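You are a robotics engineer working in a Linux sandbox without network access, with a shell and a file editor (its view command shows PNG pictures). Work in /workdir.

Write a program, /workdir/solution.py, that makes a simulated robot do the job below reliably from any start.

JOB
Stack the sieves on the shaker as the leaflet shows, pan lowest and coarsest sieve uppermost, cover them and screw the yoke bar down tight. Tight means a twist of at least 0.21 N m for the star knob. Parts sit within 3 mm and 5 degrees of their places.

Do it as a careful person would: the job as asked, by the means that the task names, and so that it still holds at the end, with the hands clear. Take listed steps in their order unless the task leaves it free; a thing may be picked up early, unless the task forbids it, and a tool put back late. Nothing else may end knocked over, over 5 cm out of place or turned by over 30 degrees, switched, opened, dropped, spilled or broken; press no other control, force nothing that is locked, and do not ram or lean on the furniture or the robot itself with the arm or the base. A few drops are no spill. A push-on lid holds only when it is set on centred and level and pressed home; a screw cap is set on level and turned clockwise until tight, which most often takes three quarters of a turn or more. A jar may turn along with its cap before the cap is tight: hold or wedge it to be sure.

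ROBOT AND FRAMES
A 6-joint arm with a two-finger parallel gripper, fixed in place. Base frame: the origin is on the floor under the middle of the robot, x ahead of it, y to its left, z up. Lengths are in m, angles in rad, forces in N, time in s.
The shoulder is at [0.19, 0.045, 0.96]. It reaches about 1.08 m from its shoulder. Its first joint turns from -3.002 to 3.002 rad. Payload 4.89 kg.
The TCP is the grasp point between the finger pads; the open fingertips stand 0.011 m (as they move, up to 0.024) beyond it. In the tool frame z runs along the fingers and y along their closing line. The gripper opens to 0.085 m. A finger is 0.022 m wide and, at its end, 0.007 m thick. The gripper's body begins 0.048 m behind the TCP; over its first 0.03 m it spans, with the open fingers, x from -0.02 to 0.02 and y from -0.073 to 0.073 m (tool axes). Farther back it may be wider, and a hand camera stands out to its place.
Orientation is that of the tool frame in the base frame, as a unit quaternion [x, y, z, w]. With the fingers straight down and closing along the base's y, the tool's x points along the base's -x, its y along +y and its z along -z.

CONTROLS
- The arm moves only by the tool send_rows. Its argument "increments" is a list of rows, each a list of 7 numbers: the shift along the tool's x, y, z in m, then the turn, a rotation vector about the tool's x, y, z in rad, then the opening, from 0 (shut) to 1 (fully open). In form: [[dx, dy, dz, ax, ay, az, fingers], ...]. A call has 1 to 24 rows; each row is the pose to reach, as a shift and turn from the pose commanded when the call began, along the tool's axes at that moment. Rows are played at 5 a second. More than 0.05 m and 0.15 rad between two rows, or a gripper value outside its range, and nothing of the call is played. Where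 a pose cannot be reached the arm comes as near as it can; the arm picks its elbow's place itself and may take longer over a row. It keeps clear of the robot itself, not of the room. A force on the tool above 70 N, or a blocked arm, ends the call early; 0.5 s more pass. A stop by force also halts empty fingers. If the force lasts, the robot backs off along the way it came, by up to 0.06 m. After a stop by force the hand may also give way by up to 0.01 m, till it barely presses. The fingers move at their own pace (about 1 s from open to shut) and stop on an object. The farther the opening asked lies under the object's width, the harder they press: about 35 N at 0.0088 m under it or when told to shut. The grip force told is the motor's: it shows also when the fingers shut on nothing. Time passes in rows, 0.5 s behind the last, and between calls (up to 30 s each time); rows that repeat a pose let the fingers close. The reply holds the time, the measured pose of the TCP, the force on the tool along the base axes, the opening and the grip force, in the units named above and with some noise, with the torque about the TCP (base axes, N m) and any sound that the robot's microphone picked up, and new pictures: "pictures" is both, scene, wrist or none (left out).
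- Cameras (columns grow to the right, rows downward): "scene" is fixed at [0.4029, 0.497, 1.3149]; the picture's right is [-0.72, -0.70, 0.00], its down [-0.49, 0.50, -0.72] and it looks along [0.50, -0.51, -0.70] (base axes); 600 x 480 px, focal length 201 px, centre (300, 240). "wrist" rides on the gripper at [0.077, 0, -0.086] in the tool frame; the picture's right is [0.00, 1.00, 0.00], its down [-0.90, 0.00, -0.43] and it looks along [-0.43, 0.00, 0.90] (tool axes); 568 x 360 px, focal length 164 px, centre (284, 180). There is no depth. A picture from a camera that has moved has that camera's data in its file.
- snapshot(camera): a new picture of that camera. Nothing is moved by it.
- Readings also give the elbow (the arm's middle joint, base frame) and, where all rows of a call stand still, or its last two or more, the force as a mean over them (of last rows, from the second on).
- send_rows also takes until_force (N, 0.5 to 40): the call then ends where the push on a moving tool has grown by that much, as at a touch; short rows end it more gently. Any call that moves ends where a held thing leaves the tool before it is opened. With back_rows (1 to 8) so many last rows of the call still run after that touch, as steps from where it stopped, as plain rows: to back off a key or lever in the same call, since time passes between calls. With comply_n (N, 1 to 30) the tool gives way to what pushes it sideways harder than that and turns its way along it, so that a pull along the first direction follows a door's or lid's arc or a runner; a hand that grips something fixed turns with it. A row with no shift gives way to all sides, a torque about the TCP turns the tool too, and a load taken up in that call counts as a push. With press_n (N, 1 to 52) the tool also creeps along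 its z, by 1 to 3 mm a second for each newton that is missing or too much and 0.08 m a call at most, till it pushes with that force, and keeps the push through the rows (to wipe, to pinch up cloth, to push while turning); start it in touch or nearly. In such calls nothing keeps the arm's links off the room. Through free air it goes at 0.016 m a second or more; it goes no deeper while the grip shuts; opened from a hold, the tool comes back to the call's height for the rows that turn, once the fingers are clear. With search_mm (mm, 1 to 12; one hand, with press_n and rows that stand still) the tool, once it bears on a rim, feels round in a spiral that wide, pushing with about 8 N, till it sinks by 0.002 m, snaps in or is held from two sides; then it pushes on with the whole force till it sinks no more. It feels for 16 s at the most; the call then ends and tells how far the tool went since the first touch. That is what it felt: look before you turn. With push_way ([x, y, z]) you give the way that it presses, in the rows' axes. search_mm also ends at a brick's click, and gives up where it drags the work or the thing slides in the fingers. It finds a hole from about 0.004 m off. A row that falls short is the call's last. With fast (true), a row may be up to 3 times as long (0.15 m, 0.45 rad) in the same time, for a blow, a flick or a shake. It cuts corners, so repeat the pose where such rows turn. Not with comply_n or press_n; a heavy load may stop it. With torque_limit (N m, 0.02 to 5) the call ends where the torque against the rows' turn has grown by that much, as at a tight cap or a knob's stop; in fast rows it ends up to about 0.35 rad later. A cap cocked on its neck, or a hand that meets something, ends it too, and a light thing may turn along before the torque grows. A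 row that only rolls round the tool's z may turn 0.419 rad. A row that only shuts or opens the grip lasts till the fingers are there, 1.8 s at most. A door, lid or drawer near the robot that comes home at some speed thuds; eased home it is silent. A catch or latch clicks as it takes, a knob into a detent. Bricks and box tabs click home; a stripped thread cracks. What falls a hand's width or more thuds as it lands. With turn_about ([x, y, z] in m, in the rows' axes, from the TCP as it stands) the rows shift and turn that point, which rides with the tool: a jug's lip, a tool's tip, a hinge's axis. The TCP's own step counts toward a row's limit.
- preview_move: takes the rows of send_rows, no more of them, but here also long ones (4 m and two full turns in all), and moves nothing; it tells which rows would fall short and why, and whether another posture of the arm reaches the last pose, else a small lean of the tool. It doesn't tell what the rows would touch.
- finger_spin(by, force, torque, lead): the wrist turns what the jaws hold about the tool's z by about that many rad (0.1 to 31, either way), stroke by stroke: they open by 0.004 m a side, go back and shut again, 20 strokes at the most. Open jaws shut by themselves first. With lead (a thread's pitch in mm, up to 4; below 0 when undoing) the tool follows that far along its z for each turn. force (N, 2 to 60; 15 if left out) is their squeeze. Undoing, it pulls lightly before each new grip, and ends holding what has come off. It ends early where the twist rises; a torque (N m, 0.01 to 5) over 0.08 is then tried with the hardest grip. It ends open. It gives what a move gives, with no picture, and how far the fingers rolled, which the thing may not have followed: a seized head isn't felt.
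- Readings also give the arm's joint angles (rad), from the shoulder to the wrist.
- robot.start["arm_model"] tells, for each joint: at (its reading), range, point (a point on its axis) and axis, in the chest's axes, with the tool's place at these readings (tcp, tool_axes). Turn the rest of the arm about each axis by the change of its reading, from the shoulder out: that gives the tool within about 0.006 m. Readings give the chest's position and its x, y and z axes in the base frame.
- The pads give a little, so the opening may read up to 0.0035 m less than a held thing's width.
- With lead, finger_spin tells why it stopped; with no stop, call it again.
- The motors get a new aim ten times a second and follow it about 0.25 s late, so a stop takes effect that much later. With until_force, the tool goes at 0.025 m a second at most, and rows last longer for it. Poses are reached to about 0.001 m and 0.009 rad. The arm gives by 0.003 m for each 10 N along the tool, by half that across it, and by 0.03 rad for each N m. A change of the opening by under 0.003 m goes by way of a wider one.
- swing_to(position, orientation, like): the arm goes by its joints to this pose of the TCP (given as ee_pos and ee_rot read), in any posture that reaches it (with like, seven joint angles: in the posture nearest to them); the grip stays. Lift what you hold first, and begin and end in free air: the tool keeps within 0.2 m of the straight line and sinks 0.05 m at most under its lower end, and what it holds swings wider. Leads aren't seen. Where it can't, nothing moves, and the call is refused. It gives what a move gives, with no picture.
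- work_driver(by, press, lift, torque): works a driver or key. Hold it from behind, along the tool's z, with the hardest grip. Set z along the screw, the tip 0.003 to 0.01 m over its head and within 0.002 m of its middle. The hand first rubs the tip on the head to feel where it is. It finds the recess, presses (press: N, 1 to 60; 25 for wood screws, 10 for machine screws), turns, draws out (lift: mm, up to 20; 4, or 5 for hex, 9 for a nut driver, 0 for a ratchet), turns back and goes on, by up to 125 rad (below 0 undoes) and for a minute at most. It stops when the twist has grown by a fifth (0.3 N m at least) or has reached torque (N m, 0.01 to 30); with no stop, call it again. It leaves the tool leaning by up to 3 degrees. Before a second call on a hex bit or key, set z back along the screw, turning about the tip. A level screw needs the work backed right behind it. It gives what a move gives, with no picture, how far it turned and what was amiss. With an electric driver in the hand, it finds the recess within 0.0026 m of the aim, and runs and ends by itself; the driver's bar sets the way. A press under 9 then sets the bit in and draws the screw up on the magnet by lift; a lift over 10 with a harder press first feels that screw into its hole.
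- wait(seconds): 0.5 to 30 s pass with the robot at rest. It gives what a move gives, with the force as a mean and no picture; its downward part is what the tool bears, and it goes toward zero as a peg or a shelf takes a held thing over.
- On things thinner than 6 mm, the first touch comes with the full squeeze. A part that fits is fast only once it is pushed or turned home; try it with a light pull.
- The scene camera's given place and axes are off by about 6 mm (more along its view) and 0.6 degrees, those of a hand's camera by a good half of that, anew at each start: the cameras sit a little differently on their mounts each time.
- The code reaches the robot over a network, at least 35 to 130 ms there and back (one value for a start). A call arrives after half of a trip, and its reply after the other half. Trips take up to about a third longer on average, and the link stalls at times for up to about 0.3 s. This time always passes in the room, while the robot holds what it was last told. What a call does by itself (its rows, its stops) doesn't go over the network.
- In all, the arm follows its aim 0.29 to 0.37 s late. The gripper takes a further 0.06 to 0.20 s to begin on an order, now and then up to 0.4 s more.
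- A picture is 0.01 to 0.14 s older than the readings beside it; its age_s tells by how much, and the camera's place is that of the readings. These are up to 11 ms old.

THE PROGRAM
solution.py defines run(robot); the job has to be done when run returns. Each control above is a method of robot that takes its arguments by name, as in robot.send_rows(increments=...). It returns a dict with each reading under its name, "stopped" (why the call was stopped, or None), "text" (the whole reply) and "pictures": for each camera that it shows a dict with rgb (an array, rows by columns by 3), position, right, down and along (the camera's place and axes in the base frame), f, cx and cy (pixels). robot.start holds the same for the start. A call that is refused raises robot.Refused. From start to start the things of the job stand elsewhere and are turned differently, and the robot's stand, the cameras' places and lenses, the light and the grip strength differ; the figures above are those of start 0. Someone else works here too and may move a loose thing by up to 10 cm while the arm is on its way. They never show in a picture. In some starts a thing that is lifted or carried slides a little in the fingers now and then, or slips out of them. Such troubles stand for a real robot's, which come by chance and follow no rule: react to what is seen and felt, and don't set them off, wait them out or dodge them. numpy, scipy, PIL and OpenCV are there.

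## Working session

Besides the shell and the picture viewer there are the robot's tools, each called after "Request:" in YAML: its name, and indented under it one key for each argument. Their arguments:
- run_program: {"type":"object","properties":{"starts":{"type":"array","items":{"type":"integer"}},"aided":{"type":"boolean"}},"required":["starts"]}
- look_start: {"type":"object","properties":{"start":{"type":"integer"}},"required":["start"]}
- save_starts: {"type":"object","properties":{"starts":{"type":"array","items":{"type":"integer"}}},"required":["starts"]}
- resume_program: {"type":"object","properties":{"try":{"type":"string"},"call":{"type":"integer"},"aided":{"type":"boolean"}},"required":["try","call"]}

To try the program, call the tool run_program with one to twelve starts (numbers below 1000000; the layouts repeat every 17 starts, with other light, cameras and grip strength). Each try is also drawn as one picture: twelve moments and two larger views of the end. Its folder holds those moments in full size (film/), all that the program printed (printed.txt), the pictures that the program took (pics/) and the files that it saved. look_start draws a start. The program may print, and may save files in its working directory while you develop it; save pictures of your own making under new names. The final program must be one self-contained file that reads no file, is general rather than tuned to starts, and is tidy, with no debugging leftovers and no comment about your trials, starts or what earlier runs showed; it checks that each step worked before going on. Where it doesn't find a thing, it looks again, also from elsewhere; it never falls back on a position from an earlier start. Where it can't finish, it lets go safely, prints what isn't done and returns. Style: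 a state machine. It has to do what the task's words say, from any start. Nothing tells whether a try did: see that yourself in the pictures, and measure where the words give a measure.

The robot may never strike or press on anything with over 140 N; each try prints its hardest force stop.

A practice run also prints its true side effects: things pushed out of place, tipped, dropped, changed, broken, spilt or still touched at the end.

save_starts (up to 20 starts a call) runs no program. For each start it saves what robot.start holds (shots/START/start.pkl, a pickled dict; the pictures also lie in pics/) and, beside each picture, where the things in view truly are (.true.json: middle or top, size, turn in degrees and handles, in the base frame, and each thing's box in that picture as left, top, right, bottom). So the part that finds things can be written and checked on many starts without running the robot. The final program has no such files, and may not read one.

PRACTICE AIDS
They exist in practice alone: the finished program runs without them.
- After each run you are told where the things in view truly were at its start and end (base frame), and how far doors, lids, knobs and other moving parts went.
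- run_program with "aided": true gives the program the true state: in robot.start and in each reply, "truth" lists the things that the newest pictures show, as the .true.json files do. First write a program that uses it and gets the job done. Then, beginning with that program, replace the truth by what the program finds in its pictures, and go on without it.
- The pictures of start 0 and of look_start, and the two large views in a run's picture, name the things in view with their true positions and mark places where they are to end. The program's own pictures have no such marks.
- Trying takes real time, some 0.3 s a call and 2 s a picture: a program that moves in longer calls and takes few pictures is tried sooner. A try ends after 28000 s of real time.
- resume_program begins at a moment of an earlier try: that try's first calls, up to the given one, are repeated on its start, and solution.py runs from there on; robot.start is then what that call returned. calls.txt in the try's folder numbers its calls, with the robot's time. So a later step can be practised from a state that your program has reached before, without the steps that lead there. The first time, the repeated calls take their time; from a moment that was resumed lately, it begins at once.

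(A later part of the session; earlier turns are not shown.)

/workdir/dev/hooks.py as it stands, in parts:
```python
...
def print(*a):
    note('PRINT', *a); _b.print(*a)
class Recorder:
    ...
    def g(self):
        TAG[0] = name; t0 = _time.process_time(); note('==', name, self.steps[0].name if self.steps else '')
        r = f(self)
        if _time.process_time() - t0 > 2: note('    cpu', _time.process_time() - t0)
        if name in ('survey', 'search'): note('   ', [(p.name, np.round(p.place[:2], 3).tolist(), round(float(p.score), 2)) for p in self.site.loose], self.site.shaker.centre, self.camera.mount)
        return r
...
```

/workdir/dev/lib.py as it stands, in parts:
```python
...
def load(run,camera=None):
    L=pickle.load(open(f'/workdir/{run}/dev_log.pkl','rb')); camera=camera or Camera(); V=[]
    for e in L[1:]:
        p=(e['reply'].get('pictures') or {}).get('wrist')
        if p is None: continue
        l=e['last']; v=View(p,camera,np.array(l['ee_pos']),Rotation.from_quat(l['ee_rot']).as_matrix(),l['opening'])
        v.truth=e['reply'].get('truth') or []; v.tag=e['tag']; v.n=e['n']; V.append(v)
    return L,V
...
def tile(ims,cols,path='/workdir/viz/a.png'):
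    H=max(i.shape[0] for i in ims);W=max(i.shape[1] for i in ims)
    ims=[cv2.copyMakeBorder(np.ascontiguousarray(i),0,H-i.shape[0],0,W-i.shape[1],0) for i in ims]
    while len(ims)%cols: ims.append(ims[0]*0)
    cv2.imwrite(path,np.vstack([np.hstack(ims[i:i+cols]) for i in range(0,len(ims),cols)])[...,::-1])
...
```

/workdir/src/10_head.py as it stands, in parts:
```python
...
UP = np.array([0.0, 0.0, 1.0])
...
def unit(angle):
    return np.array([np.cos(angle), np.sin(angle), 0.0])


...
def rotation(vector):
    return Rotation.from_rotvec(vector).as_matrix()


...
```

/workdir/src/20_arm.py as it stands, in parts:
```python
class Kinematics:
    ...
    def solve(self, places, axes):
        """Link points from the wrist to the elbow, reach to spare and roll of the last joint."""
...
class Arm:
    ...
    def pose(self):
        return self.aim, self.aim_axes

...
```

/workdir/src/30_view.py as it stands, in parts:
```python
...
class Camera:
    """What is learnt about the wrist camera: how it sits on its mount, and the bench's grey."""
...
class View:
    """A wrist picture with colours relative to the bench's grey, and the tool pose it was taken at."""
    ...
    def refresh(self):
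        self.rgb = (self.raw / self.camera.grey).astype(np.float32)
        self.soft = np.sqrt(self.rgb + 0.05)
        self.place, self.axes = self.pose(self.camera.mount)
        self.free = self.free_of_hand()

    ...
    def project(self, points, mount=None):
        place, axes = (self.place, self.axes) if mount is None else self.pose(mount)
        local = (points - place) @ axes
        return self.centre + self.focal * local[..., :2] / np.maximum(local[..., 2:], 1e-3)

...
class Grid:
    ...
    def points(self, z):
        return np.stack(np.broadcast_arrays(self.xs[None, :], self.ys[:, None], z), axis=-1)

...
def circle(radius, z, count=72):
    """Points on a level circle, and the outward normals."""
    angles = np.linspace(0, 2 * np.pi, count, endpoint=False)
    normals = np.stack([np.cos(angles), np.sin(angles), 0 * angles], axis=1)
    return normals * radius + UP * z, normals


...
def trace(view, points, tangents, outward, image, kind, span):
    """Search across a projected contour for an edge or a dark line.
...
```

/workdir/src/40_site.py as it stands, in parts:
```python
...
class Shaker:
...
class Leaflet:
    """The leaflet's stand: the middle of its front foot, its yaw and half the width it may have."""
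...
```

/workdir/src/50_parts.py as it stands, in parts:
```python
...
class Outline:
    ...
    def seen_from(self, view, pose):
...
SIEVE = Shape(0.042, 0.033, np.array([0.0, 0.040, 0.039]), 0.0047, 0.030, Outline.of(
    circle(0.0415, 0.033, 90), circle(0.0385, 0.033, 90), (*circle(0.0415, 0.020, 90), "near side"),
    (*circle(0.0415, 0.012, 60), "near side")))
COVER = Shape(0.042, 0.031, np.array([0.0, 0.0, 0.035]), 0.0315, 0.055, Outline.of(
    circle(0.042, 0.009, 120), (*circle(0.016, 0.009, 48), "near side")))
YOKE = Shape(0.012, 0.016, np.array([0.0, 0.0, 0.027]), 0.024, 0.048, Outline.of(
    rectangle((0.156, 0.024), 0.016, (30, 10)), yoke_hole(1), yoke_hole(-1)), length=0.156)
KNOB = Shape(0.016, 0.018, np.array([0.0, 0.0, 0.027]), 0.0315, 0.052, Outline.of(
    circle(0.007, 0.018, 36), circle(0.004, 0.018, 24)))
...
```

```bash
cd /workdir && wc -l src/*; cut -c1-230 runs/012_start1/dev_log.txt | head -120
```

```text
   81 src/10_head.py
  170 src/20_arm.py
  180 src/30_view.py
  193 src/40_site.py
  280 src/50_parts.py
  154 src/60_plan.py
  371 src/70_job.py
 1429 total
   0 t=   0.0 == survey pan
  22 t=  41.3     cpu 20.203
  22 t=  41.3     [('', [0.426, 0.205], 0.66), ('', [0.744, 0.045], 0.99), ('', [0.378, 0.525], 0.69), ('', [0.346, 0.357], 0.69), ('pan', [0.85, -0.129], 0.65), ('grit sieve', [0.308, 0.261], 0.48), ('gravel sieve', [0.58, 0.021]
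  22 t=  41.3 == choose pan
  22 t=  41.3 == approach pan
  25 t=  64.5     fit 2 q 0.805 [0.8494 -0.1292 0.7400] moved(tool) [-0.0009 -0.0012 0.0000] rot [0.0, 0.0, 0.0] truth catch pan d=[-0.0006 0.0008 -0.0005] tilt 0
  25 t=  64.5 == grasp pan
  27 t=  67.0     settle 1 [-0.0002 -0.0008 0.0003] 0.005
  30 t=  71.6     settle 2 [0.0001 0.0000 0.0005] 0.005
  32 t=  73.5     fit 2 q 0.696 [0.8488 -0.1276 0.7400] moved(tool) [0.0011 0.0013 -0.0000] rot [0.0, 0.0, 0.0] truth catch pan d=[-0.0012 0.0004 -0.0005] tilt 0
  32 t=  73.5     fit 4 q 0.742 [0.8484 -0.1269 0.7407] moved(tool) [0.0006 0.0005 -0.0007] rot [-0.0, 0.6, 0.0] truth catch pan d=[-0.0016 0.0011 0.0002] tilt 0
  33 t=  75.7 == carry pan
  35 t=  85.0 == seat pan
  36 t=  85.0     fit 4 q 0.667 [0.6333 0.2119 0.8165] moved(tool) [0.0000 0.0002 -0.0000] rot [0.0, -0.4, 0.0] truth catch pan d=[0.0003 0.0019 0.0010] tilt 0
  43 t=  93.1     settle 5 [-0.0000 0.0003 -0.0002] 0.003
  44 t=  95.6     send_rows {'until_force': 3.0} stopped: stopped in row 10: the force on the tool changed by as much as was asked; the commanded pose now lies on the row's line, as far along as the tool got sound: None [0.6669 0.
  45 t=  95.6     fit 4 q 0.659 [0.6348 0.2132 0.8001] moved(tool) [0.0011 0.0008 -0.0019] rot [-0.0, -0.2, -0.0] truth catch pan d=[-0.0002 0.0032 0.0026] tilt 0
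  45 t=  95.6 PRINT pan: not in, 0.0054 True
  47 t=  97.1     fit 4 q 0.585 [0.6345 0.2124 0.8114] moved(tool) [-0.0001 0.0000 0.0006] rot [0.0, 0.5, -0.0] truth catch pan d=[0.0005 0.0034 0.0019] tilt 0
  54 t= 105.1     settle 5 [0.0003 0.0003 -0.0002] 0.005
  55 t= 106.9     send_rows {'until_force': 3.0} stopped: stopped in row 6: the force on the tool changed by as much as was asked; the commanded pose now lies on the row's line, as far along as the tool got sound: None [0.6666 0.2
  56 t= 106.9     fit 4 q 0.661 [0.6349 0.2125 0.8022] moved(tool) [-0.0002 0.0007 -0.0001] rot [0.0, 0.3, 0.0] truth catch pan d=[0.0009 0.0035 0.0027] tilt 0
  56 t= 106.9 PRINT pan: not in, 0.0074 True
  58 t= 108.5     fit 4 q 0.576 [0.6342 0.2108 0.8111] moved(tool) [-0.0001 0.0000 0.0009] rot [0.0, 0.3, 0.0] truth catch pan d=[0.0002 0.0028 0.0016] tilt 0
  65 t= 116.5     settle 5 [0.0000 0.0009 0.0002] 0.005
  66 t= 117.8     send_rows {'until_force': 3.0} stopped: stopped in row 4: the force on the tool changed by as much as was asked; the commanded pose now lies on the row's line, as far along as the tool got sound: None [0.6674 0.2
  67 t= 117.8     fit 4 q 0.577 [0.6359 0.2097 0.8038] moved(tool) [-0.0006 0.0002 0.0003] rot [-0.0, -0.1, -0.0] truth catch pan d=[-0.0001 0.0027 0.0023] tilt 0
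  67 t= 117.8 PRINT pan: not in, 0.0094 True
  69 t= 119.3     fit 4 q 0.661 [0.6357 0.2093 0.8100] moved(tool) [-0.0008 -0.0001 0.0011] rot [0.0, -0.5, -0.0] truth catch pan d=[-0.0003 0.0023 0.0015] tilt 0
  73 t= 124.0     settle 2 [0.0001 -0.0001 -0.0000] 0.003
  74 t= 126.6     send_rows {'until_force': 3.0} stopped: stopped in row 10: the force on the tool changed by as much as was asked; the commanded pose now lies on the row's line, as far along as the tool got sound: None [0.6664 0.
  75 t= 126.6     fit 4 q 0.658 [0.6344 0.2135 0.8009] moved(tool) [0.0007 0.0004 -0.0012] rot [-0.0, 0.7, 0.0] truth catch pan d=[0.0004 0.0035 0.0024] tilt 0
  75 t= 126.6 PRINT pan: not in, 0.0061 True
  77 t= 128.1     fit 4 q 0.637 [0.6324 0.2125 0.8093] moved(tool) [-0.0003 -0.0004 0.0009] rot [0.0, -0.3, 0.0] truth catch pan d=[-0.0006 0.0025 0.0018] tilt 0
  84 t= 136.1     settle 5 [0.0002 0.0005 0.0004] 0.009
  85 t= 138.0     send_rows {'until_force': 3.0} stopped: stopped in row 7: the force on the tool changed by as much as was asked; the commanded pose now lies on the row's line, as far along as the tool got sound: None [0.6672 0.2
  86 t= 138.0     fit 4 q 0.672 [0.6355 0.2120 0.8009] moved(tool) [-0.0007 -0.0002 0.0007] rot [0.0, -0.8, 0.0] truth catch pan d=[0.0005 0.0030 0.0014] tilt 0
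  86 t= 138.0 PRINT pan: not in, 0.0062 True
  88 t= 139.6     fit 4 q 0.655 [0.6352 0.2119 0.8113] moved(tool) [0.0007 0.0001 -0.0005] rot [-0.0, 1.0, 0.0] truth catch pan d=[0.0002 0.0029 0.0028] tilt 0
  95 t= 147.6     settle 5 [0.0001 0.0002 -0.0002] 0.009
  96 t= 149.3     send_rows {'until_force': 3.0} stopped: stopped in row 6: the force on the tool changed by as much as was asked; the commanded pose now lies on the row's line, as far along as the tool got sound: None [0.6663 0.2
  97 t= 149.3     fit 4 q 0.618 [0.6348 0.2098 0.8035] moved(tool) [-0.0004 -0.0001 0.0003] rot [0.0, -0.6, -0.0] truth catch pan d=[0.0008 0.0028 0.0020] tilt 1
  97 t= 149.3 PRINT pan: not in, 0.0092 True
  99 t= 150.8     fit 4 q 0.581 [0.6341 0.2086 0.8092] moved(tool) [-0.0010 -0.0005 0.0010] rot [0.0, -1.3, -0.0] truth catch pan d=[0.0001 0.0016 0.0017] tilt 1
 106 t= 159.1     settle 5 [-0.0005 0.0009 0.0006] 0.013
 107 t= 161.7     send_rows {'until_force': 3.0} stopped: stopped in row 10: the force on the tool changed by as much as was asked; the commanded pose now lies on the row's line, as far along as the tool got sound: None [0.6671 0.
 108 t= 161.7     fit 4 q 0.648 [0.6350 0.2127 0.7980] moved(tool) [0.0003 0.0002 -0.0006] rot [-0.0, 0.1, 0.0] truth catch pan d=[0.0000 0.0027 0.0015] tilt 0
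 110 t= 165.3     cpu 6.054
 110 t= 165.3 == inspect pan
 111 t= 165.3     fit 2 q 0.762 [0.6352 0.2108 0.7940] moved(tool) [-0.0004 0.0006 -0.0000] rot [0.0, 0.0, 0.0] truth catch pan d=[0.0002 0.0008 0.0005] tilt 0
 111 t= 165.3 == choose dust sieve
 111 t= 165.3 == approach dust sieve
 115 t= 174.5     fit 2 q 0.738 [0.4714 0.3320 0.7400] moved(tool) [-0.0002 -0.0005 0.0000] rot [0.0, 0.0, 0.0] truth dust sieve d=[-0.0016 -0.0000 -0.0005] tilt 0
 115 t= 174.5 == grasp dust sieve
 117 t= 177.1     settle 1 [-0.0003 0.0003 0.0006] 0.006
 121 t= 182.8     settle 3 [-0.0005 0.0002 0.0005] 0.004
 123 t= 184.7     fit 2 q 0.591 [0.4703 0.3332 0.7400] moved(tool) [0.0003 0.0016 -0.0000] rot [0.0, 0.0, 0.0] truth dust sieve d=[-0.0017 0.0002 -0.0005] tilt 0
 123 t= 184.7     fit 4 q 0.598 [0.4697 0.3336 0.7409] moved(tool) [0.0003 0.0006 -0.0009] rot [0.0, 0.1, -0.0] truth dust sieve d=[-0.0023 0.0006 0.0004] tilt 0
 124 t= 186.9 == carry dust sieve
 126 t= 196.1 == seat dust sieve
 127 t= 196.1     fit 4 q 0.585 [0.6358 0.2124 0.8434] moved(tool) [0.0012 0.0004 -0.0023] rot [-0.0, 1.3, -0.0] truth dust sieve d=[-0.0002 0.0044 0.0029] tilt 0
 134 t= 204.2     settle 5 [0.0005 -0.0002 -0.0002] 0.007
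 135 t= 206.1     send_rows {'until_force': 3.0} stopped: stopped in row 7: the force on the tool changed by as much as was asked; the commanded pose now lies on the row's line, as far along as the tool got sound: None [0.6656 0.2
 136 t= 206.1     fit 4 q 0.607 [0.6348 0.2114 0.8276] moved(tool) [-0.0004 -0.0001 0.0001] rot [-0.0, -0.5, 0.0] truth dust sieve d=[0.0008 0.0034 0.0031] tilt 1
 136 t= 206.1 PRINT dust sieve: not in, 0.0079 True
 138 t= 207.6     fit 4 q 0.585 [0.6348 0.2120 0.8358] moved(tool) [0.0002 0.0004 -0.0001] rot [-0.0, 0.2, -0.0] truth dust sieve d=[0.0008 0.0040 0.0033] tilt 1
 141 t= 211.4     settle 1 [0.0000 0.0001 -0.0000] 0.005
 142 t= 213.4     send_rows {'until_force': 3.0} stopped: stopped in row 7: the force on the tool changed by as much as was asked; the commanded pose now lies on the row's line, as far along as the tool got sound: None [0.6659 0.2
 143 t= 213.4     fit 4 q 0.556 [0.6349 0.2110 0.8272] moved(tool) [-0.0004 -0.0004 0.0003] rot [-0.0, -0.5, -0.0] truth dust sieve d=[0.0009 0.0030 0.0027] tilt 2
 143 t= 213.4 PRINT dust sieve: not in, 0.0076 True
 145 t= 215.0     fit 4 q 0.634 [0.6352 0.2100 0.8357] moved(tool) [-0.0000 0.0001 0.0001] rot [-0.0, -0.0, -0.0] truth dust sieve d=[0.0002 0.0040 0.0032] tilt 2
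 152 t= 223.1     settle 5 [-0.0011 0.0004 -0.0001] 0.006
 153 t= 225.2     send_rows {'until_force': 3.0} stopped: stopped in row 8: the force on the tool changed by as much as was asked; the commanded pose now lies on the row's line, as far along as the tool got sound: None [0.6670 0.2
 154 t= 225.2     fit 4 q 0.607 [0.6360 0.2129 0.8268] moved(tool) [0.0008 0.0005 -0.0006] rot [-0.0, 0.1, -0.0] truth dust sieve d=[0.0010 0.0039 0.0033] tilt 2
 154 t= 225.2 PRINT dust sieve: not in, 0.0064 True
 156 t= 226.7     fit 4 q 0.648 [0.6371 0.2115 0.8365] moved(tool) [0.0001 0.0001 0.0001] rot [-0.0, -0.2, -0.0] truth dust sieve d=[0.0001 0.0035 0.0030] tilt 2
 163 t= 234.7     settle 5 [0.0000 0.0005 -0.0011] 0.007
 164 t= 236.8     send_rows {'until_force': 3.0} stopped: stopped in row 8: the force on the tool changed by as much as was asked; the commanded pose now lies on the row's line, as far along as the tool got sound: None [0.6651 0.2
 165 t= 236.8     fit 4 q 0.631 [0.6348 0.2114 0.8280] moved(tool) [-0.0006 0.0003 -0.0002] rot [0.0, -0.7, -0.0] truth dust sieve d=[0.0008 0.0034 0.0025] tilt 2
 165 t= 236.8 PRINT dust sieve: not in, 0.0078 True
 167 t= 238.3     fit 4 q 0.616 [0.6338 0.2111 0.8352] moved(tool) [0.0002 0.0002 0.0001] rot [-0.0, -0.1, -0.0] truth dust sieve d=[0.0008 0.0041 0.0027] tilt 2
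 174 t= 246.3     settle 5 [-0.0010 0.0002 -0.0006] 0.002
 175 t= 248.9     send_rows {'until_force': 3.0} stopped: stopped in row 10: the force on the tool changed by as much as was asked; the commanded pose now lies on the row's line, as far along as the tool got sound: None [0.6671 0.
 176 t= 248.9     fit 4 q 0.636 [0.6361 0.2137 0.8228] moved(tool) [0.0004 0.0004 -0.0003] rot [-0.0, 0.2, -0.0] truth dust sieve d=[0.0011 0.0037 0.0033] tilt 1
 178 t= 252.5     cpu 4.416
 178 t= 252.5 == inspect dust sieve
 179 t= 252.5     fit 2 q 0.692 [0.6349 0.2103 0.8190] moved(tool) [-0.0004 -0.0003 0.0000] rot [0.0, 0.0, 0.0] truth dust sieve d=[-0.0001 0.0003 0.0005] tilt 0
 179 t= 252.5 == choose sand sieve
 179 t= 252.5 == approach sand sieve
 183 t= 260.9     fit 2 q 0.693 [1.0264 0.0664 0.7400] moved(tool) [-0.0016 0.0008 0.0000] rot [0.0, 0.0, 0.0] truth sand sieve d=[-0.0016 0.0004 -0.0005] tilt 0
 186 t= 264.3     fit 2 q 0.686 [1.0264 0.0662 0.7400] moved(tool) [-0.0000 -0.0002 0.0000] rot [0.0, 0.0, 0.0] truth sand sieve d=[-0.0016 0.0002 -0.0005] tilt 0
 186 t= 264.3 == grasp sand sieve
 188 t= 266.8     settle 1 [0.0001 0.0002 0.0001] 0.004
 191 t= 271.5     settle 2 [-0.0001 0.0003 0.0002] 0.004
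 193 t= 273.3     fit 2 q 0.507 [1.0280 0.0704 0.7400] moved(tool) [-0.0028 0.0034 0.0010] rot [0.0, 0.0, 0.0] truth sand sieve d=[-0.0030 0.0004 -0.0005] tilt 1
 193 t= 273.3     fit 4 q 0.463 [1.0264 0.0710 0.7414] moved(tool) [0.0007 0.0012 -0.0017] rot [0.0, 0.1, -0.0] truth sand sieve d=[-0.0046 0.0010 0.0009] tilt 1
 194 t= 275.6 == carry sand sieve
 194 t= 275.6 == set_down sand sieve
 196 t= 282.7     send_rows {'until_force': 4.0} stopped: stopped in row 20: the force on the tool changed by as much as was asked; the commanded pose now lies on the row's line, as far along as the tool got sound: None [0.8735 0.
 198 t= 285.9 == approach sand sieve
 201 t= 289.3     fit 2 q 0.800 [0.8907 0.0396 0.7400] moved(tool) [-0.0011 -0.0005 0.0000] rot [0.0, 0.0, 0.0] truth sand sieve d=[-0.0013 0.0006 -0.0005] tilt 0
 201 t= 289.3 == grasp sand sieve
 202 t= 290.6     settle 0 [0.0000 -0.0000 0.0000] 0.000
 204 t= 294.2     settle 1 [-0.0002 0.0004 -0.0007] 0.000
 206 t= 296.0     fit 2 q 0.690 [0.8890 0.0406 0.7400] moved(tool) [0.0018 0.0010 0.0000] rot [0.0, 0.0, 0.0] truth sand sieve d=[-0.0010 0.0006 -0.0005] tilt 0
 206 t= 296.0     fit 4 q 0.740 [0.8880 0.0412 0.7410] moved(tool) [0.0009 0.0006 -0.0010] rot [0.0, 1.0, 0.0] truth sand sieve d=[-0.0020 0.0012 0.0005] tilt 0
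 207 t= 298.2 == carry sand sieve
 209 t= 306.6 == seat sand sieve
 210 t= 306.6     fit 4 q 0.701 [0.6346 0.2133 0.8659] moved(tool) [0.0009 0.0003 -0.0010] rot [0.0, 0.8, 0.0] truth sand sieve d=[-0.0004 0.0033 0.0024] tilt 0
 217 t= 314.5     settle 5 [-0.0000 -0.0000 0.0007] 0.004
 218 t= 317.5     send_rows {'until_force': 3.0} stopped: stopped in row 12: the force on the tool changed by as much as was asked; the commanded pose now lies on the row's line, as far along as the tool got sound: None [0.6670 0.
 219 t= 317.5     fit 4 q 0.614 [0.6346 0.2128 0.8473] moved(tool) [0.0004 0.0009 -0.0008] rot [0.0, 0.2, 0.0] truth sand sieve d=[-0.0004 0.0038 0.0028] tilt 1
 221 t= 321.0 == inspect sand sieve
 222 t= 321.0     fit 2 q 0.788 [0.6345 0.2097 0.8440] moved(tool) [-0.0005 -0.0007 0.0000] rot [0.0, 0.0, 0.0] truth sand sieve d=[0.0005 0.0007 0.0005] tilt 0
 222 t= 321.0 == choose grit sieve
 222 t= 321.0 == approach grit sieve
 226 t= 330.3     fit 2 q 0.782 [0.3037 0.2623 0.7400] moved(tool) [-0.0011 -0.0006 0.0000] rot [0.0, 0.0, 0.0] truth grit sieve d=[-0.0003 0.0003 -0.0005] tilt 0
 226 t= 330.3 == grasp grit sieve
 228 t= 332.8     settle 1 [-0.0000 0.0001 0.0006] 0.006
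 232 t= 338.5     settle 3 [0.0002 -0.0001 0.0005] 0.003
```

```bash
cd /workdir && sed -i 's/r.get(.stopped.), .sound:./(r.get("stopped") or "")[:60], "sound:"/' dev/hooks.py; awk '/== choose cover/{f=1} f' runs/012_start1/dev_log.txt | sed 's/stopped: stopped in row/row/; s/: the force on the tool changed.*tool got sound: None//' | cut -c1-420 | grep -v "== choose\|settle [0-3] "
```

```text
 274 t= 403.6 == approach cover
 278 t= 411.7     fit 2 q 1.000 [0.4260 0.2046 0.7400] moved(tool) [-0.0010 -0.0004 -0.0000] rot [0.0, 0.0, 0.0] truth sieve cover d=[0.0000 0.0006 0.0005] tilt 0
 278 t= 411.7 == grasp cover
 286 t= 421.9     fit 2 q 0.990 [0.4262 0.2049 0.7400] moved(tool) [-0.0002 0.0003 0.0000] rot [0.0, 0.0, 0.0] truth sieve cover d=[0.0002 -0.0001 0.0005] tilt 0
 286 t= 421.9     fit 4 q 0.970 [0.4262 0.2049 0.7401] moved(tool) [0.0000 -0.0000 -0.0001] rot [-0.0, -0.1, -0.0] truth sieve cover d=[0.0002 -0.0001 0.0006] tilt 0
 287 t= 424.1 == carry cover
 289 t= 430.5 == seat cover
 290 t= 430.5     fit 4 q 0.790 [0.6346 0.2113 0.9398] moved(tool) [0.0002 -0.0001 -0.0003] rot [0.0, -0.2, -0.0] truth sieve cover d=[0.0006 0.0003 0.0003] tilt 0
 295 t= 438.6     send_rows {'until_force': 3.0} row 14 [0.6340 0.2106 0.9539] 0.032 [0.4, -0.1, 0.6] [-0.02, 0.05, 0.02] 
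 296 t= 438.6     fit 4 q 0.919 [0.6336 0.2107 0.9199] moved(tool) [0.0005 -0.0003 -0.0008] rot [0.0, 0.6, -0.0] truth sieve cover d=[0.0006 -0.0003 0.0014] tilt 0
 298 t= 442.1 == inspect cover
 299 t= 442.1     fit 2 q 0.892 [0.6338 0.2104 0.9190] moved(tool) [0.0007 -0.0000 -0.0000] rot [0.0, 0.0, 0.0] truth sieve cover d=[0.0008 -0.0006 0.0005] tilt 0
 299 t= 442.1 == approach yoke bar
 303 t= 450.9     fit 3 q 0.883 [0.7429 0.0437 0.7400] moved(tool) [-0.0014 -0.0006 -0.0000] rot [0.0, -0.0, -0.6] truth yoke bar d=[-0.0011 -0.0003 0.0000] tilt 0
 303 t= 450.9 == grasp yoke bar
 309 t= 460.2     fit 3 q 0.538 [0.7431 0.0450 0.7400] moved(tool) [-0.0009 0.0009 -0.0000] rot [-0.0, 0.0, 0.0] truth yoke bar d=[-0.0009 0.0010 0.0000] tilt 0
 309 t= 460.2     fit 4 q 0.757 [0.7433 0.0451 0.7383] moved(tool) [-0.0002 -0.0001 0.0017] rot [0.0, -0.1, -0.0] truth yoke bar d=[-0.0007 0.0011 -0.0017] tilt 0
 310 t= 462.4 == carry yoke bar
 312 t= 470.2 == seat yoke bar
 313 t= 470.2     fit 4 q 0.759 [0.6327 0.2110 0.9893] moved(tool) [-0.0002 -0.0008 -0.0008] rot [-0.0, 0.6, -0.0] truth yoke bar d=[-0.0003 0.0000 -0.0007] tilt 0
 320 t= 478.1     settle 5 [-0.0003 -0.0007 0.0007] 0.002
 321 t= 479.5     send_rows {'until_force': 3.0} row 5 [0.6334 0.2125 1.0045] 0.024 [-0.5, 1.1, -1.2] [0.03, 0.0, 0.0] 
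 322 t= 479.5     fit 4 q 0.811 [0.6346 0.2114 0.9763] moved(tool) [-0.0003 0.0004 0.0003] rot [-0.0, -0.1, 0.0] truth yoke bar d=[0.0006 -0.0006 -0.0017] tilt 1
 322 t= 479.5 PRINT yoke bar: not in, 0.0283 True
 324 t= 480.9     fit 4 q 0.738 [0.6334 0.2112 0.9857] moved(tool) [0.0005 -0.0001 -0.0009] rot [0.0, 0.3, -0.0] truth yoke bar d=[-0.0006 0.0002 -0.0003] tilt 1
 331 t= 488.8     settle 5 [0.0014 -0.0004 -0.0004] 0.009
 332 t= 493.8     send_rows {'until_force': 3.0} row 22 [0.6329 0.2115 0.9775] 0.024 [0.7, 0.2, -1.6] [0.01, 0.01, 0.04] 
 333 t= 493.8     fit 4 q 0.704 [0.6334 0.2113 0.9495] moved(tool) [0.0002 0.0006 0.0010] rot [-0.0, -0.7, -0.0] truth yoke bar d=[-0.0006 0.0003 -0.0015] tilt 0
 335 t= 497.2 == inspect yoke bar
 336 t= 497.2     fit 3 q 0.688 [0.6340 0.2101 0.9500] moved(tool) [-0.0002 -0.0009 0.0000] rot [-0.0, -0.0, -0.1] truth yoke bar d=[-0.0000 0.0001 0.0000] tilt 0
 336 t= 497.2 == approach star knob
 340 t= 507.0     fit 2 q 0.950 [0.3448 0.3570 0.7400] moved(tool) [-0.0000 0.0002 0.0000] rot [0.0, 0.0, 0.0] truth star knob d=[-0.0002 0.0000 0.0000] tilt 0
 340 t= 507.0 == grasp star knob
 348 t= 517.0     fit 2 q 0.617 [0.3437 0.3581 0.7400] moved(tool) [0.0004 0.0015 -0.0000] rot [0.0, 0.0, 0.0] truth star knob d=[-0.0013 0.0001 0.0000] tilt 0
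 348 t= 517.0     fit 4 q 0.983 [0.3477 0.3603 0.7341] moved(tool) [-0.0046 -0.0000 0.0059] rot [0.0, 0.5, -0.0] truth star knob d=[0.0027 0.0023 -0.0059] tilt 0
 349 t= 519.2 == carry star knob
 351 t= 527.7 == seat star knob
 352 t= 527.7     fit 4 q 0.883 [0.6845 0.1670 0.9842] moved(tool) [-0.0009 -0.0010 0.0002] rot [0.0, -0.9, 0.0] truth star knob d=[0.0045 0.0010 -0.0058] tilt 0
 359 t= 535.5     settle 5 [-0.0000 0.0007 -0.0002] 0.006
 360 t= 538.0     send_rows {'until_force': 3.0} row 9 [0.6795 0.1669 0.9999] 0.032 [0.5, -0.4, -0.8] [-0.01, -0.05, 0.01] 
 361 t= 538.0     fit 4 q 0.900 [0.6824 0.1674 0.9678] moved(tool) [0.0009 0.0003 -0.0006] rot [-0.0, 0.5, 0.0] truth star knob d=[0.0034 0.0004 -0.0062] tilt 0
 361 t= 538.0 == screw star knob
 362 t= 604.4     finger_spin {'by': 20.0, 'force': 15.0, 'torque': 0.3, 'lead': 1.25} stopped: None sound: None [0.6792 0.1671 0.9957] 0.048 [0.6, 0.0, -0.7] [0.03, 0.0, -0.02] clock: 604.4 | ee_pos: [0.6792, 0.1671, 0.9957] | ee_rot: [0.955, 0.297, -0.006, -0.004] | force: [0.6, 0.0, -0.7] | mean force: [-0.02, -0.07, -0.02] | moment: [0.03, 0.0, -0.02] | opening: 0.0478 | grasp_force: 0.0 | joint angles: [0.051, 0
 363 t= 668.5     finger_spin {'by': 20.0, 'force': 15.0, 'torque': 0.3, 'lead': 1.25} stopped: None sound: None [0.6789 0.1671 0.9924] 0.047 [1.1, 0.2, 0.2] [-0.02, -0.03, -0.04] clock: 668.5 | ee_pos: [0.6789, 0.1671, 0.9924] | ee_rot: [0.955, 0.298, -0.003, -0.002] | force: [1.1, 0.2, 0.2] | mean force: [-0.05, 0.19, 0.18] | moment: [-0.02, -0.03, -0.04] | opening: 0.0469 | grasp_force: 0.2 | joint angles: [0.052,
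 364 t= 703.8     finger_spin {'by': 20.0, 'force': 15.0, 'torque': 0.3, 'lead': 1.25} stopped: the twist at the wrist rose to the torque asked for sound: None [0.6786 0.1670 0.9920] 0.047 [0.7, -0.2, -0.5] [-0.03, -0.01, -0.01] clock: 703.8 | ee_pos: [0.6786, 0.167, 0.992] | ee_rot: [0.106, 0.994, 0.001, -0.007] | force: [0.7, -0.2, -0.5] | mean force: [-0.02, 0.03, 0.13] | moment: [-0.03, -0.01, -0.01] | opening: 0
 366 t= 706.8 == inspect star knob
 367 t= 706.8     fit 2 q 0.933 [0.6786 0.1671 0.9660] moved(tool) [-0.0002 0.0002 -0.0000] rot [0.0, 0.0, 0.0] truth star knob d=[-0.0004 0.0001 0.0000] tilt 0
 367 t= 706.8 == approach star knob
 371 t= 716.7     fit 2 q 0.950 [0.3794 0.5249 0.7400] moved(tool) [0.0003 0.0005 -0.0000] rot [0.0, 0.0, 0.0] truth star knob d=[-0.0006 -0.0001 0.0000] tilt 0
 371 t= 716.7 == grasp star knob
 378 t= 725.7     fit 2 q 0.717 [0.3786 0.5254 0.7400] moved(tool) [0.0001 0.0009 0.0000] rot [0.0, 0.0, 0.0] truth star knob d=[-0.0004 0.0004 0.0000] tilt 0
 378 t= 725.7     fit 4 q 1.000 [0.3809 0.5281 0.7351] moved(tool) [-0.0035 -0.0000 0.0049] rot [0.0, 1.1, -0.0] truth star knob d=[0.0019 0.0031 -0.0049] tilt 0
 379 t= 727.9 == carry star knob
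 381 t= 735.0 == seat star knob
 382 t= 735.0     fit 4 q 0.917 [0.5953 0.2554 0.9860] moved(tool) [-0.0013 -0.0003 0.0013] rot [0.0, -1.1, -0.0] truth star knob d=[0.0043 0.0004 -0.0060] tilt 0
 387 t= 741.8     send_rows {'until_force': 3.0} row 8 [0.5896 0.2543 1.0045] 0.031 [-0.3, 0.6, 0.2] [0.0, 0.02, -0.04] 
 388 t= 741.8     fit 4 q 0.933 [0.5929 0.2553 0.9715] moved(tool) [0.0004 0.0000 -0.0001] rot [-0.0, 0.2, -0.0] truth star knob d=[0.0029 0.0013 -0.0065] tilt 1
 388 t= 741.8 == screw star knob
 389 t= 763.9     finger_spin {'by': 20.0, 'force': 15.0, 'torque': 0.3, 'lead': 1.25} stopped: the grip shut on nothing sound: None [0.5884 0.2534 1.0021] 0.000 [0.2, -0.6, 0.0] [0.04, 0.02, -0.02] clock: 763.9 | ee_pos: [0.5884, 0.2534, 1.0021] | ee_rot: [-0.344, 0.939, 0.0, -0.007] | force: [0.2, -0.6, 0.0] | mean force: [0.14, -0.03, 0.21] | moment: [0.04, 0.02, -0.02] | opening: 0.0002 | grasp_force: 18.5 | join
 391 t= 767.4 == inspect star knob
 392 t= 767.4     fit 2 q 0.550 [0.5872 0.2529 0.9660] moved(tool) [0.0037 0.0009 0.0001] rot [0.0, 0.0, 0.0] truth yoke bar d=[-0.0468 0.0429 0.0160] tilt 0
 392 t= 767.4 == tighten 
 392 t= 767.4 == finish 
 392 t= 767.4 END
```

```bash
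cd /workdir && cat >> dev/lib.py <<'E'
def kind(n): return {'sieve cover':COVER,'yoke bar':YOKE,'star knob':KNOB,'leaflet':None}.get(n,SIEVE)
def loadrun(run):
    L=pickle.load(open(f'/workdir/{run}/dev_log.pkl','rb')); cam=Camera(); V=[]
    last=[e for e in L if e.get('state')][-1]['state']; cam.mount=last['mount']; cam.grey=last['grey']
    for e in L[1:]:
        p=(e['reply'].get('pictures') or {}).get('wrist')
        if p is None: continue
        l=e['last']; v=View(p,cam,np.array(l['ee_pos']),Rotation.from_quat(l['ee_rot']).as_matrix(),l['opening'])
        v.truth=e['reply'].get('truth') or []; v.tag=e['tag']; v.n=e['n']; v.state=e['state']; V.append(v)
    return L,V,last['shaker'] and Shaker(*last['shaker']),last['leaflet'] and Leaflet(*last['leaflet'])
def target(v):
    T=[t for t in v.truth if kind(t['name'])]
    if not T: return None
    t=min(T,key=lambda t:np.linalg.norm(v.tool_place+v.tool_axes[:,2]*.025-t['centre'])+(0 if t['name'].split()[-1][-3:] in v.state['step'] and (kind(t['name']) is not SIEVE or t['name'].split()[0] in v.state['step'] or 'pan' in t['name']) else 1))
    foot=np.array([*t['centre'][:2],0.]); h=kind(t['name']).height
    foot[2]=(t['centre'][2]-h/2+sum(t['foot_top_z'])-h)/3
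    if abs(foot[2]-.74)<.001: foot[2]=.74
    return t,foot
def overlay(v,shape,pose,s=5,half=70,col=(255,0,255)):
    c=v.project(pose[0]+pose[1][:,2]*shape.height/2).round().astype(int); x0,y0=np.clip(c-half,0,[568-2*half,360-2*half])
    a=cv2.resize(v.raw[y0:y0+2*half,x0:x0+2*half],None,fx=s,fy=s,interpolation=cv2.INTER_CUBIC)
    for q in v.project(pose[0]+shape.outline.seen_from(v,pose).points@pose[1].T): cv2.circle(a,tuple(((q-[x0,y0]+.5)*s).astype(int)),1,col,-1)
    cv2.putText(a,f'{v.n} {v.tag}',(4,14),0,.5,(255,0,0),1); return a
E
cat > /tmp/a.py <<'E'
exec(open('/workdir/dev/lib.py').read())
L,V,sh,lf=loadrun('runs/012_start1'); print(V[0].camera.mount)
ims=[]
for v in V:
    if v.n in (25,32,36,111,123,127,210,286,309,348,352,340):
        t,foot=target(v); s=kind(t['name'])
        ims.append(overlay(v,s,(foot,rotation(UP*np.radians(t['yaw']))),*{KNOB:(10,24),YOKE:(2,120),SIEVE:(3.2,75),COVER:(4,60)}[s]))
tile(ims,4)
E
python3 /tmp/a.py
```

```text
[ 0.0016  0.0008 -0.0018  0.006   0.0038 -0.0012]
```

View /workdir/viz/a.png

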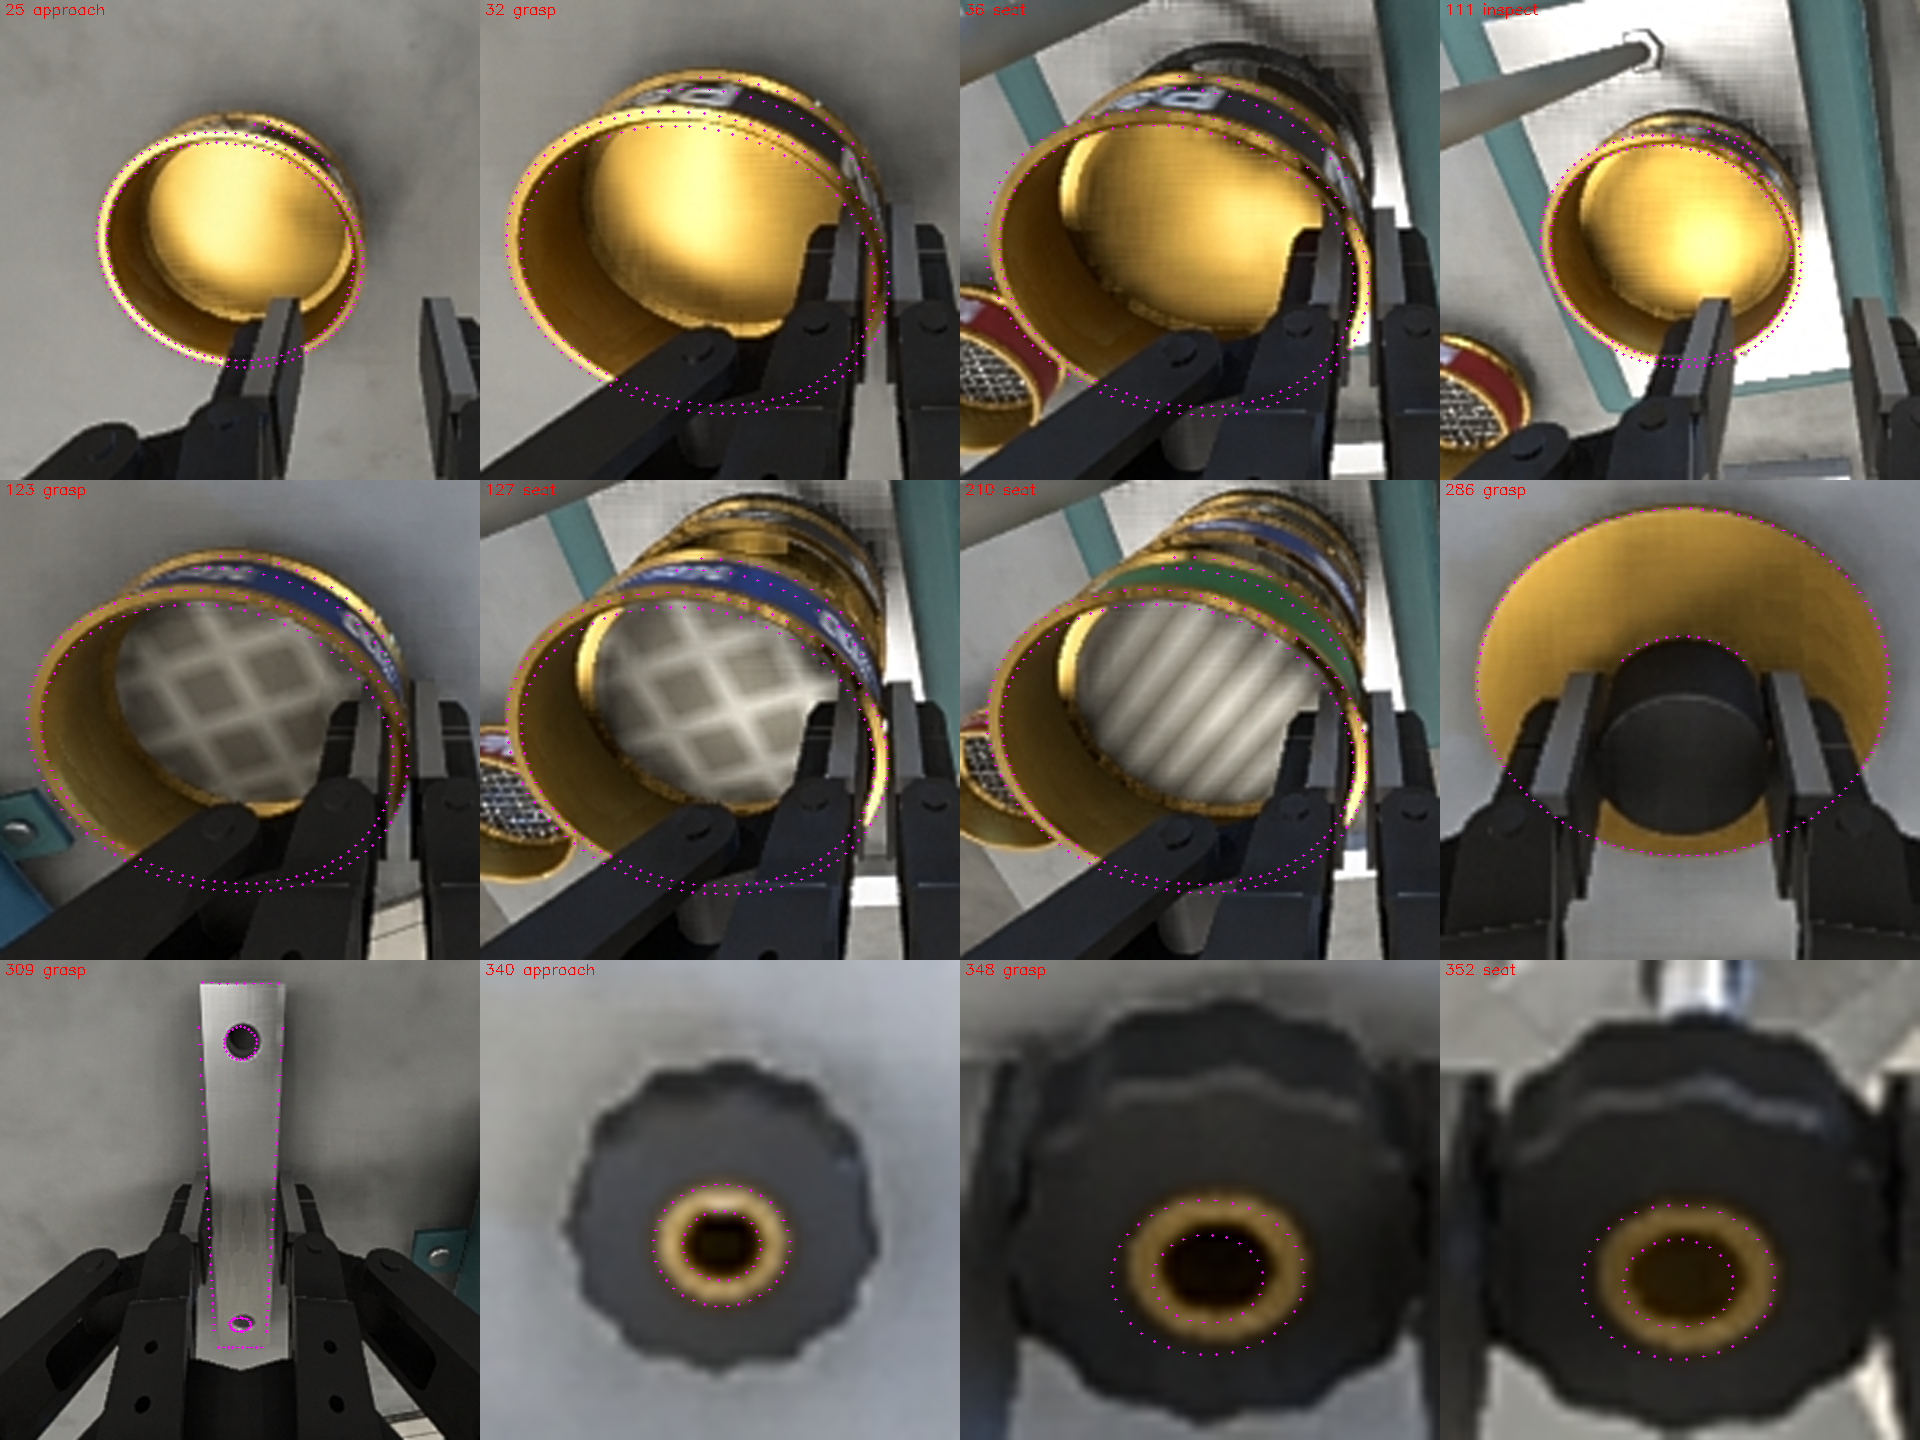

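```bash
cd /workdir && cat > dev/t_geom.py <<'E'
exec(open('/workdir/dev/lib.py').read())
runs=sys.argv[1:]
# contours: (shape, name, r, z, near-only, x offset)
C=[[SIEVE,'out',.0415,.033,0,0],[SIEVE,'in',.0385,.033,0,0],[SIEVE,'band',.0415,.0185,1,0],[SIEVE,'low',.0415,.011,1,0],[SIEVE,'mesh',.0345,.010,2,0],
   [COVER,'disc',.042,.009,0,0],[COVER,'base',.016,.009,1,0],[KNOB,'out',.0066,.018,0,0],[KNOB,'in',.004,.018,0,0],[YOKE,'h1',.0047,.016,0,.062],[YOKE,'h2',.0047,.016,0,-.062]]
freez={('band'),('low'),('mesh'),('disc'),('base')}
D=[];M0=[]
for ri,run in enumerate(runs):
    L,V,sh,lf=loadrun(run); M0.append(V[0].camera.mount.copy()); cnt={}
    for v in V:
        if v.tag in('survey','search'): continue
        r=target(v)
        if r is None: continue
        t,foot=r; key=(t['name'],v.tag); cnt[key]=cnt.get(key,0)+1
        if t['tilt']>0 or cnt[key]>4 or np.linalg.norm(foot-v.tool_place)>.14: continue
        D.append((ri,v,kind(t['name']),foot,np.radians(t['yaw'])))
G=np.array([[c[2],c[3]] for c in C]); M=np.array(M0); O=np.zeros((len(D),4))
def pts(k,g,foot,yaw,o,n):
    return foot+o[:3]+n*g[k,0]+UP*g[k,1]+unit(yaw+o[3]*10)*C[k][5]
n0=circle(1,0,60)[1]
for span in (3,2,1.5,1.2):
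    T=[]
    for i,(ri,v,s,foot,yaw) in enumerate(D):
        v.camera.mount=M[ri]; v.refresh()
        for k,c in enumerate(C):
            if c[0] is not s: continue
            P=pts(k,G,foot,yaw,O[i],n0); sight=v.place-P; f=np.sum(sight*n0,1)/np.linalg.norm(sight,axis=1)
            keep=f>-9 if c[4]==0 else f>.25 if c[4]==1 else np.linalg.norm((P+sight*((foot[2]+.033-P[:,2])/sight[:,2])[:,None]-foot)[:,:2],axis=1)<.035
            px,nn,st=trace(v,P,np.cross(UP,n0),n0,v.soft,'any edge',min(span,1.5) if s is not COVER else span); g=keep&(st>.03)
            if g.any(): T.append((i,k,n0[g],px[g],nn[g]))
    nm=M.size; ng=G.size
    def unpack(x): return x[:nm].reshape(M.shape),x[nm:nm+ng].reshape(G.shape),x[nm+ng:].reshape(O.shape)
    def one(tr,m,g,o):
        i,k,n,px,nn=tr; ri,v,s,foot,yaw=D[i]
        return np.sum((v.project(pts(k,g,foot,yaw,o[i],n),m[ri])-px)*nn,1)
    G0=np.array([[c[2],c[3]] for c in C]); gs=np.array([[.001,.001 if c[1] in freez else .0002] for c in C])
    osig=np.array([[.0003,.0003,.00003 if d[3][2]==.74 else .0003,.0005] for d in D])
    for it in range(4):
        x=np.r_[M.ravel(),G.ravel(),O.ravel()]; H=np.zeros((len(x),len(x))); b=np.zeros(len(x))
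        for tr in T:
            i,k=tr[:2]; idx=np.r_[D[i][0]*6+np.arange(6),nm+2*k+np.arange(2),nm+ng+4*i+np.arange(4)]; r=one(tr,M,G,O); J=[]
            for j in idx: y=x.copy(); y[j]+=1e-6; J.append((one(tr,*unpack(y))-r)/1e-6)
            J=np.array(J).T; w=1/(1+(r/.3)**2)/.6**2; H[np.ix_(idx,idx)]+=J.T@(J*w[:,None]); b[idx]-=J.T@(w*r)
        sig=np.r_[np.tile([.002]*3+[.002]*3,len(M)),gs.ravel(),osig.ravel()]; x0=np.r_[np.ravel(M0),G0.ravel(),0*O.ravel()]
        H+=np.diag(1/sig**2); b-=(x-x0)/sig**2; M,G,O=unpack(x+np.linalg.solve(H,b))
sd=np.sqrt(np.diag(np.linalg.inv(H)))
for ri,run in enumerate(runs): print(run,'survey',(M0[ri]*1e3).round(2),'truth-survey',((M[ri]-M0[ri])*1e3).round(2),'sd',(sd[ri*6:ri*6+6]*1e3).round(2))
for k,c in enumerate(C):
    r=np.concatenate([one(t,M,G,O) for t in T if t[1]==k]); print(c[1],(G[k]*1e3).round(2),(sd[nm+2*k:nm+2*k+2]*1e3).round(2),len(r),np.median(abs(r)).round(2),(abs(r)<.6).mean().round(2))
for i,(ri,v,s,foot,yaw) in enumerate(D):
    if v.tag in ('grasp','seat') and len(runs)==1: print(v.n,v.tag,v.state['step'],((foot+O[i,:3]-v.tool_place)@v.tool_axes*1e3).round(1),'belief',v.state['grip'] and (v.state['grip'][0]*1e3).round(1),v.opening)
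pickle.dump({r:m for r,m in zip(runs,M)},open('/workdir/dev/truemount.pkl','wb'))
E
python3 dev/t_geom.py runs/012_start1; python3 - <<'E'
import pickle
L=pickle.load(open('/workdir/runs/012_start1/dev_log.pkl','rb'))
for e in L:
    if e['n'] in (24,25,):
        print({k:(v if k!='pictures' else {kk:{a:b for a,b in vv.items() if a!='rgb'} for kk,vv in v.items()}) for k,v in e['reply'].items() if k not in('text','truth')})
E
```

```text
runs/012_start1 survey [ 1.56  0.84 -1.82  6.05  3.76 -1.15] truth-survey [-0.48  0.6  -0.73  0.65  1.2  -0.28] sd [0.16 0.15 0.17 0.91 0.98 1.22]
out [41.72 32.96] [0.05 0.12] 1001 0.23 0.81
in [39.26 33.03] [0.05 0.12] 990 0.19 0.83
band [41.12 15.28] [0.24 0.65] 212 0.25 0.82
low [39.87 11.68] [0.21 0.56] 213 0.15 0.91
mesh [34.79  9.95] [0.09 0.2 ] 511 0.23 0.78
disc [41.73 10.81] [0.1  0.29] 246 0.21 0.9
base [15.3  10.11] [0.3  0.69] 77 0.17 1.0
out [ 6.54 18.13] [0.03 0.13] 480 0.09 1.0
in [ 4.1  18.11] [0.03 0.13] 480 0.13 0.99
h1 [ 4.79 15.7 ] [0.05 0.15] 299 0.18 0.89
h2 [ 5.07 15.99] [0.03 0.2 ] 297 0.17 0.91
32 grasp pan [  0.1 -39.1  38.5] belief None 0.0046
36 seat pan [ -0.1 -39.   38.5] belief [  1.1 -38.6  38.5] 0.0046
45 seat pan [  0.2 -39.2  37.8] belief [  1.1 -38.6  38.5] 0.0046
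47 seat pan [  0.  -39.2  38.3] belief [  2.2 -37.8  36.6] 0.0046
56 seat pan [ -0.1 -39.3  38.3] belief [  2.2 -37.8  36.6] 0.0046
123 grasp dust sieve [ -0.7 -38.8  38.6] belief None 0.005
127 seat dust sieve [ -1.  -39.6  38.4] belief [  0.6 -37.8  38.6] 0.005
206 grasp sand sieve [  0.9 -39.2  39.6] belief None 0.0048
210 seat sand sieve [  0.8 -39.5  39.6] belief [  1.8 -38.6  39.6] 0.0048
234 grasp grit sieve [  0.  -39.1  38.4] belief None 0.0053
238 seat grit sieve [ -0.3 -38.8  38.7] belief [  1.3 -37.9  38.4] 0.0053
261 grasp gravel sieve [  0.1 -39.   38.9] belief None 0.0046
264 seat gravel sieve [ -0.4 -39.3  39.2] belief [  1.1 -38.5  38.9] 0.0046
286 grasp cover [ 0.4  0.  34.9] belief None 0.032
290 seat cover [ 0.6 -0.2 34.8] belief [-0.1  0.2 34.9] 0.032
296 seat cover [ 0.7 -0.3 34.7] belief [-0.1  0.2 34.9] 0.032
309 grasp yoke bar [-0.6  0.2 27. ] belief None 0.024
313 seat yoke bar [-1.1 -0.5 26.6] belief [-0.7  0.7 27. ] 0.024
333 seat yoke bar [-1.2  0.1 26.8] belief [-0.4 -0.3 25.3] 0.024
348 grasp star knob [ 0.6  0.7 26.6] belief None 0.0316
352 seat star knob [ 0.3 -0.2 26.3] belief [ 1.4  1.1 26.6] 0.0316
361 seat star knob [ 0.6  0.1 26.1] belief [ 0.5  0.1 26.8] 0.0316
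378 grasp star knob [-0.2  0.3 26.9] belief None 0.0314
382 seat star knob [-0.2  0.1 26.9] belief [ 0.5  0.7 26.9] 0.0314
{'stopped': None, 'clock': 64.5, 'ee_pos': [0.864, -0.0915, 0.8331], 'ee_rot': [0.174, 0.985, -0.001, 0.002], 'force': [-0.9, -0.1, 0.3], 'mean force': [-0.08, 0.18, 0.03], 'moment': [-0.03, -0.02, -0.01], 'opening': 0.03, 'grasp_force': 0.1, 'joint angles': [-0.279, 0.906, 0.0, 1.052, 1.96, 1.573, 0.072], 'elbow': [0.3852, -0.0865, 1.2225], 'chest position': [0.0001, 0.0003, 0.9601], 'chest axes': [[1.0, 0.0, 0.0], [0.0, 1.0, 0.0], [0.0, 0.0, 1.0]], 'pictures': {}}
{'stopped': None, 'taken': '', 'pictures': {'wrist': {'position': array([ 0.7914, -0.0649,  0.9179]), 'right': array([ 3.432e-01,  9.393e-01, -3.000e-04]), 'down': array([ 0.8467, -0.3092,  0.4331]), 'along': array([ 0.4067, -0.1488, -0.9014]), 'f': 163.8, 'cx': 284.0, 'cy': 180.0, 'age_s': 0.047}}}
```

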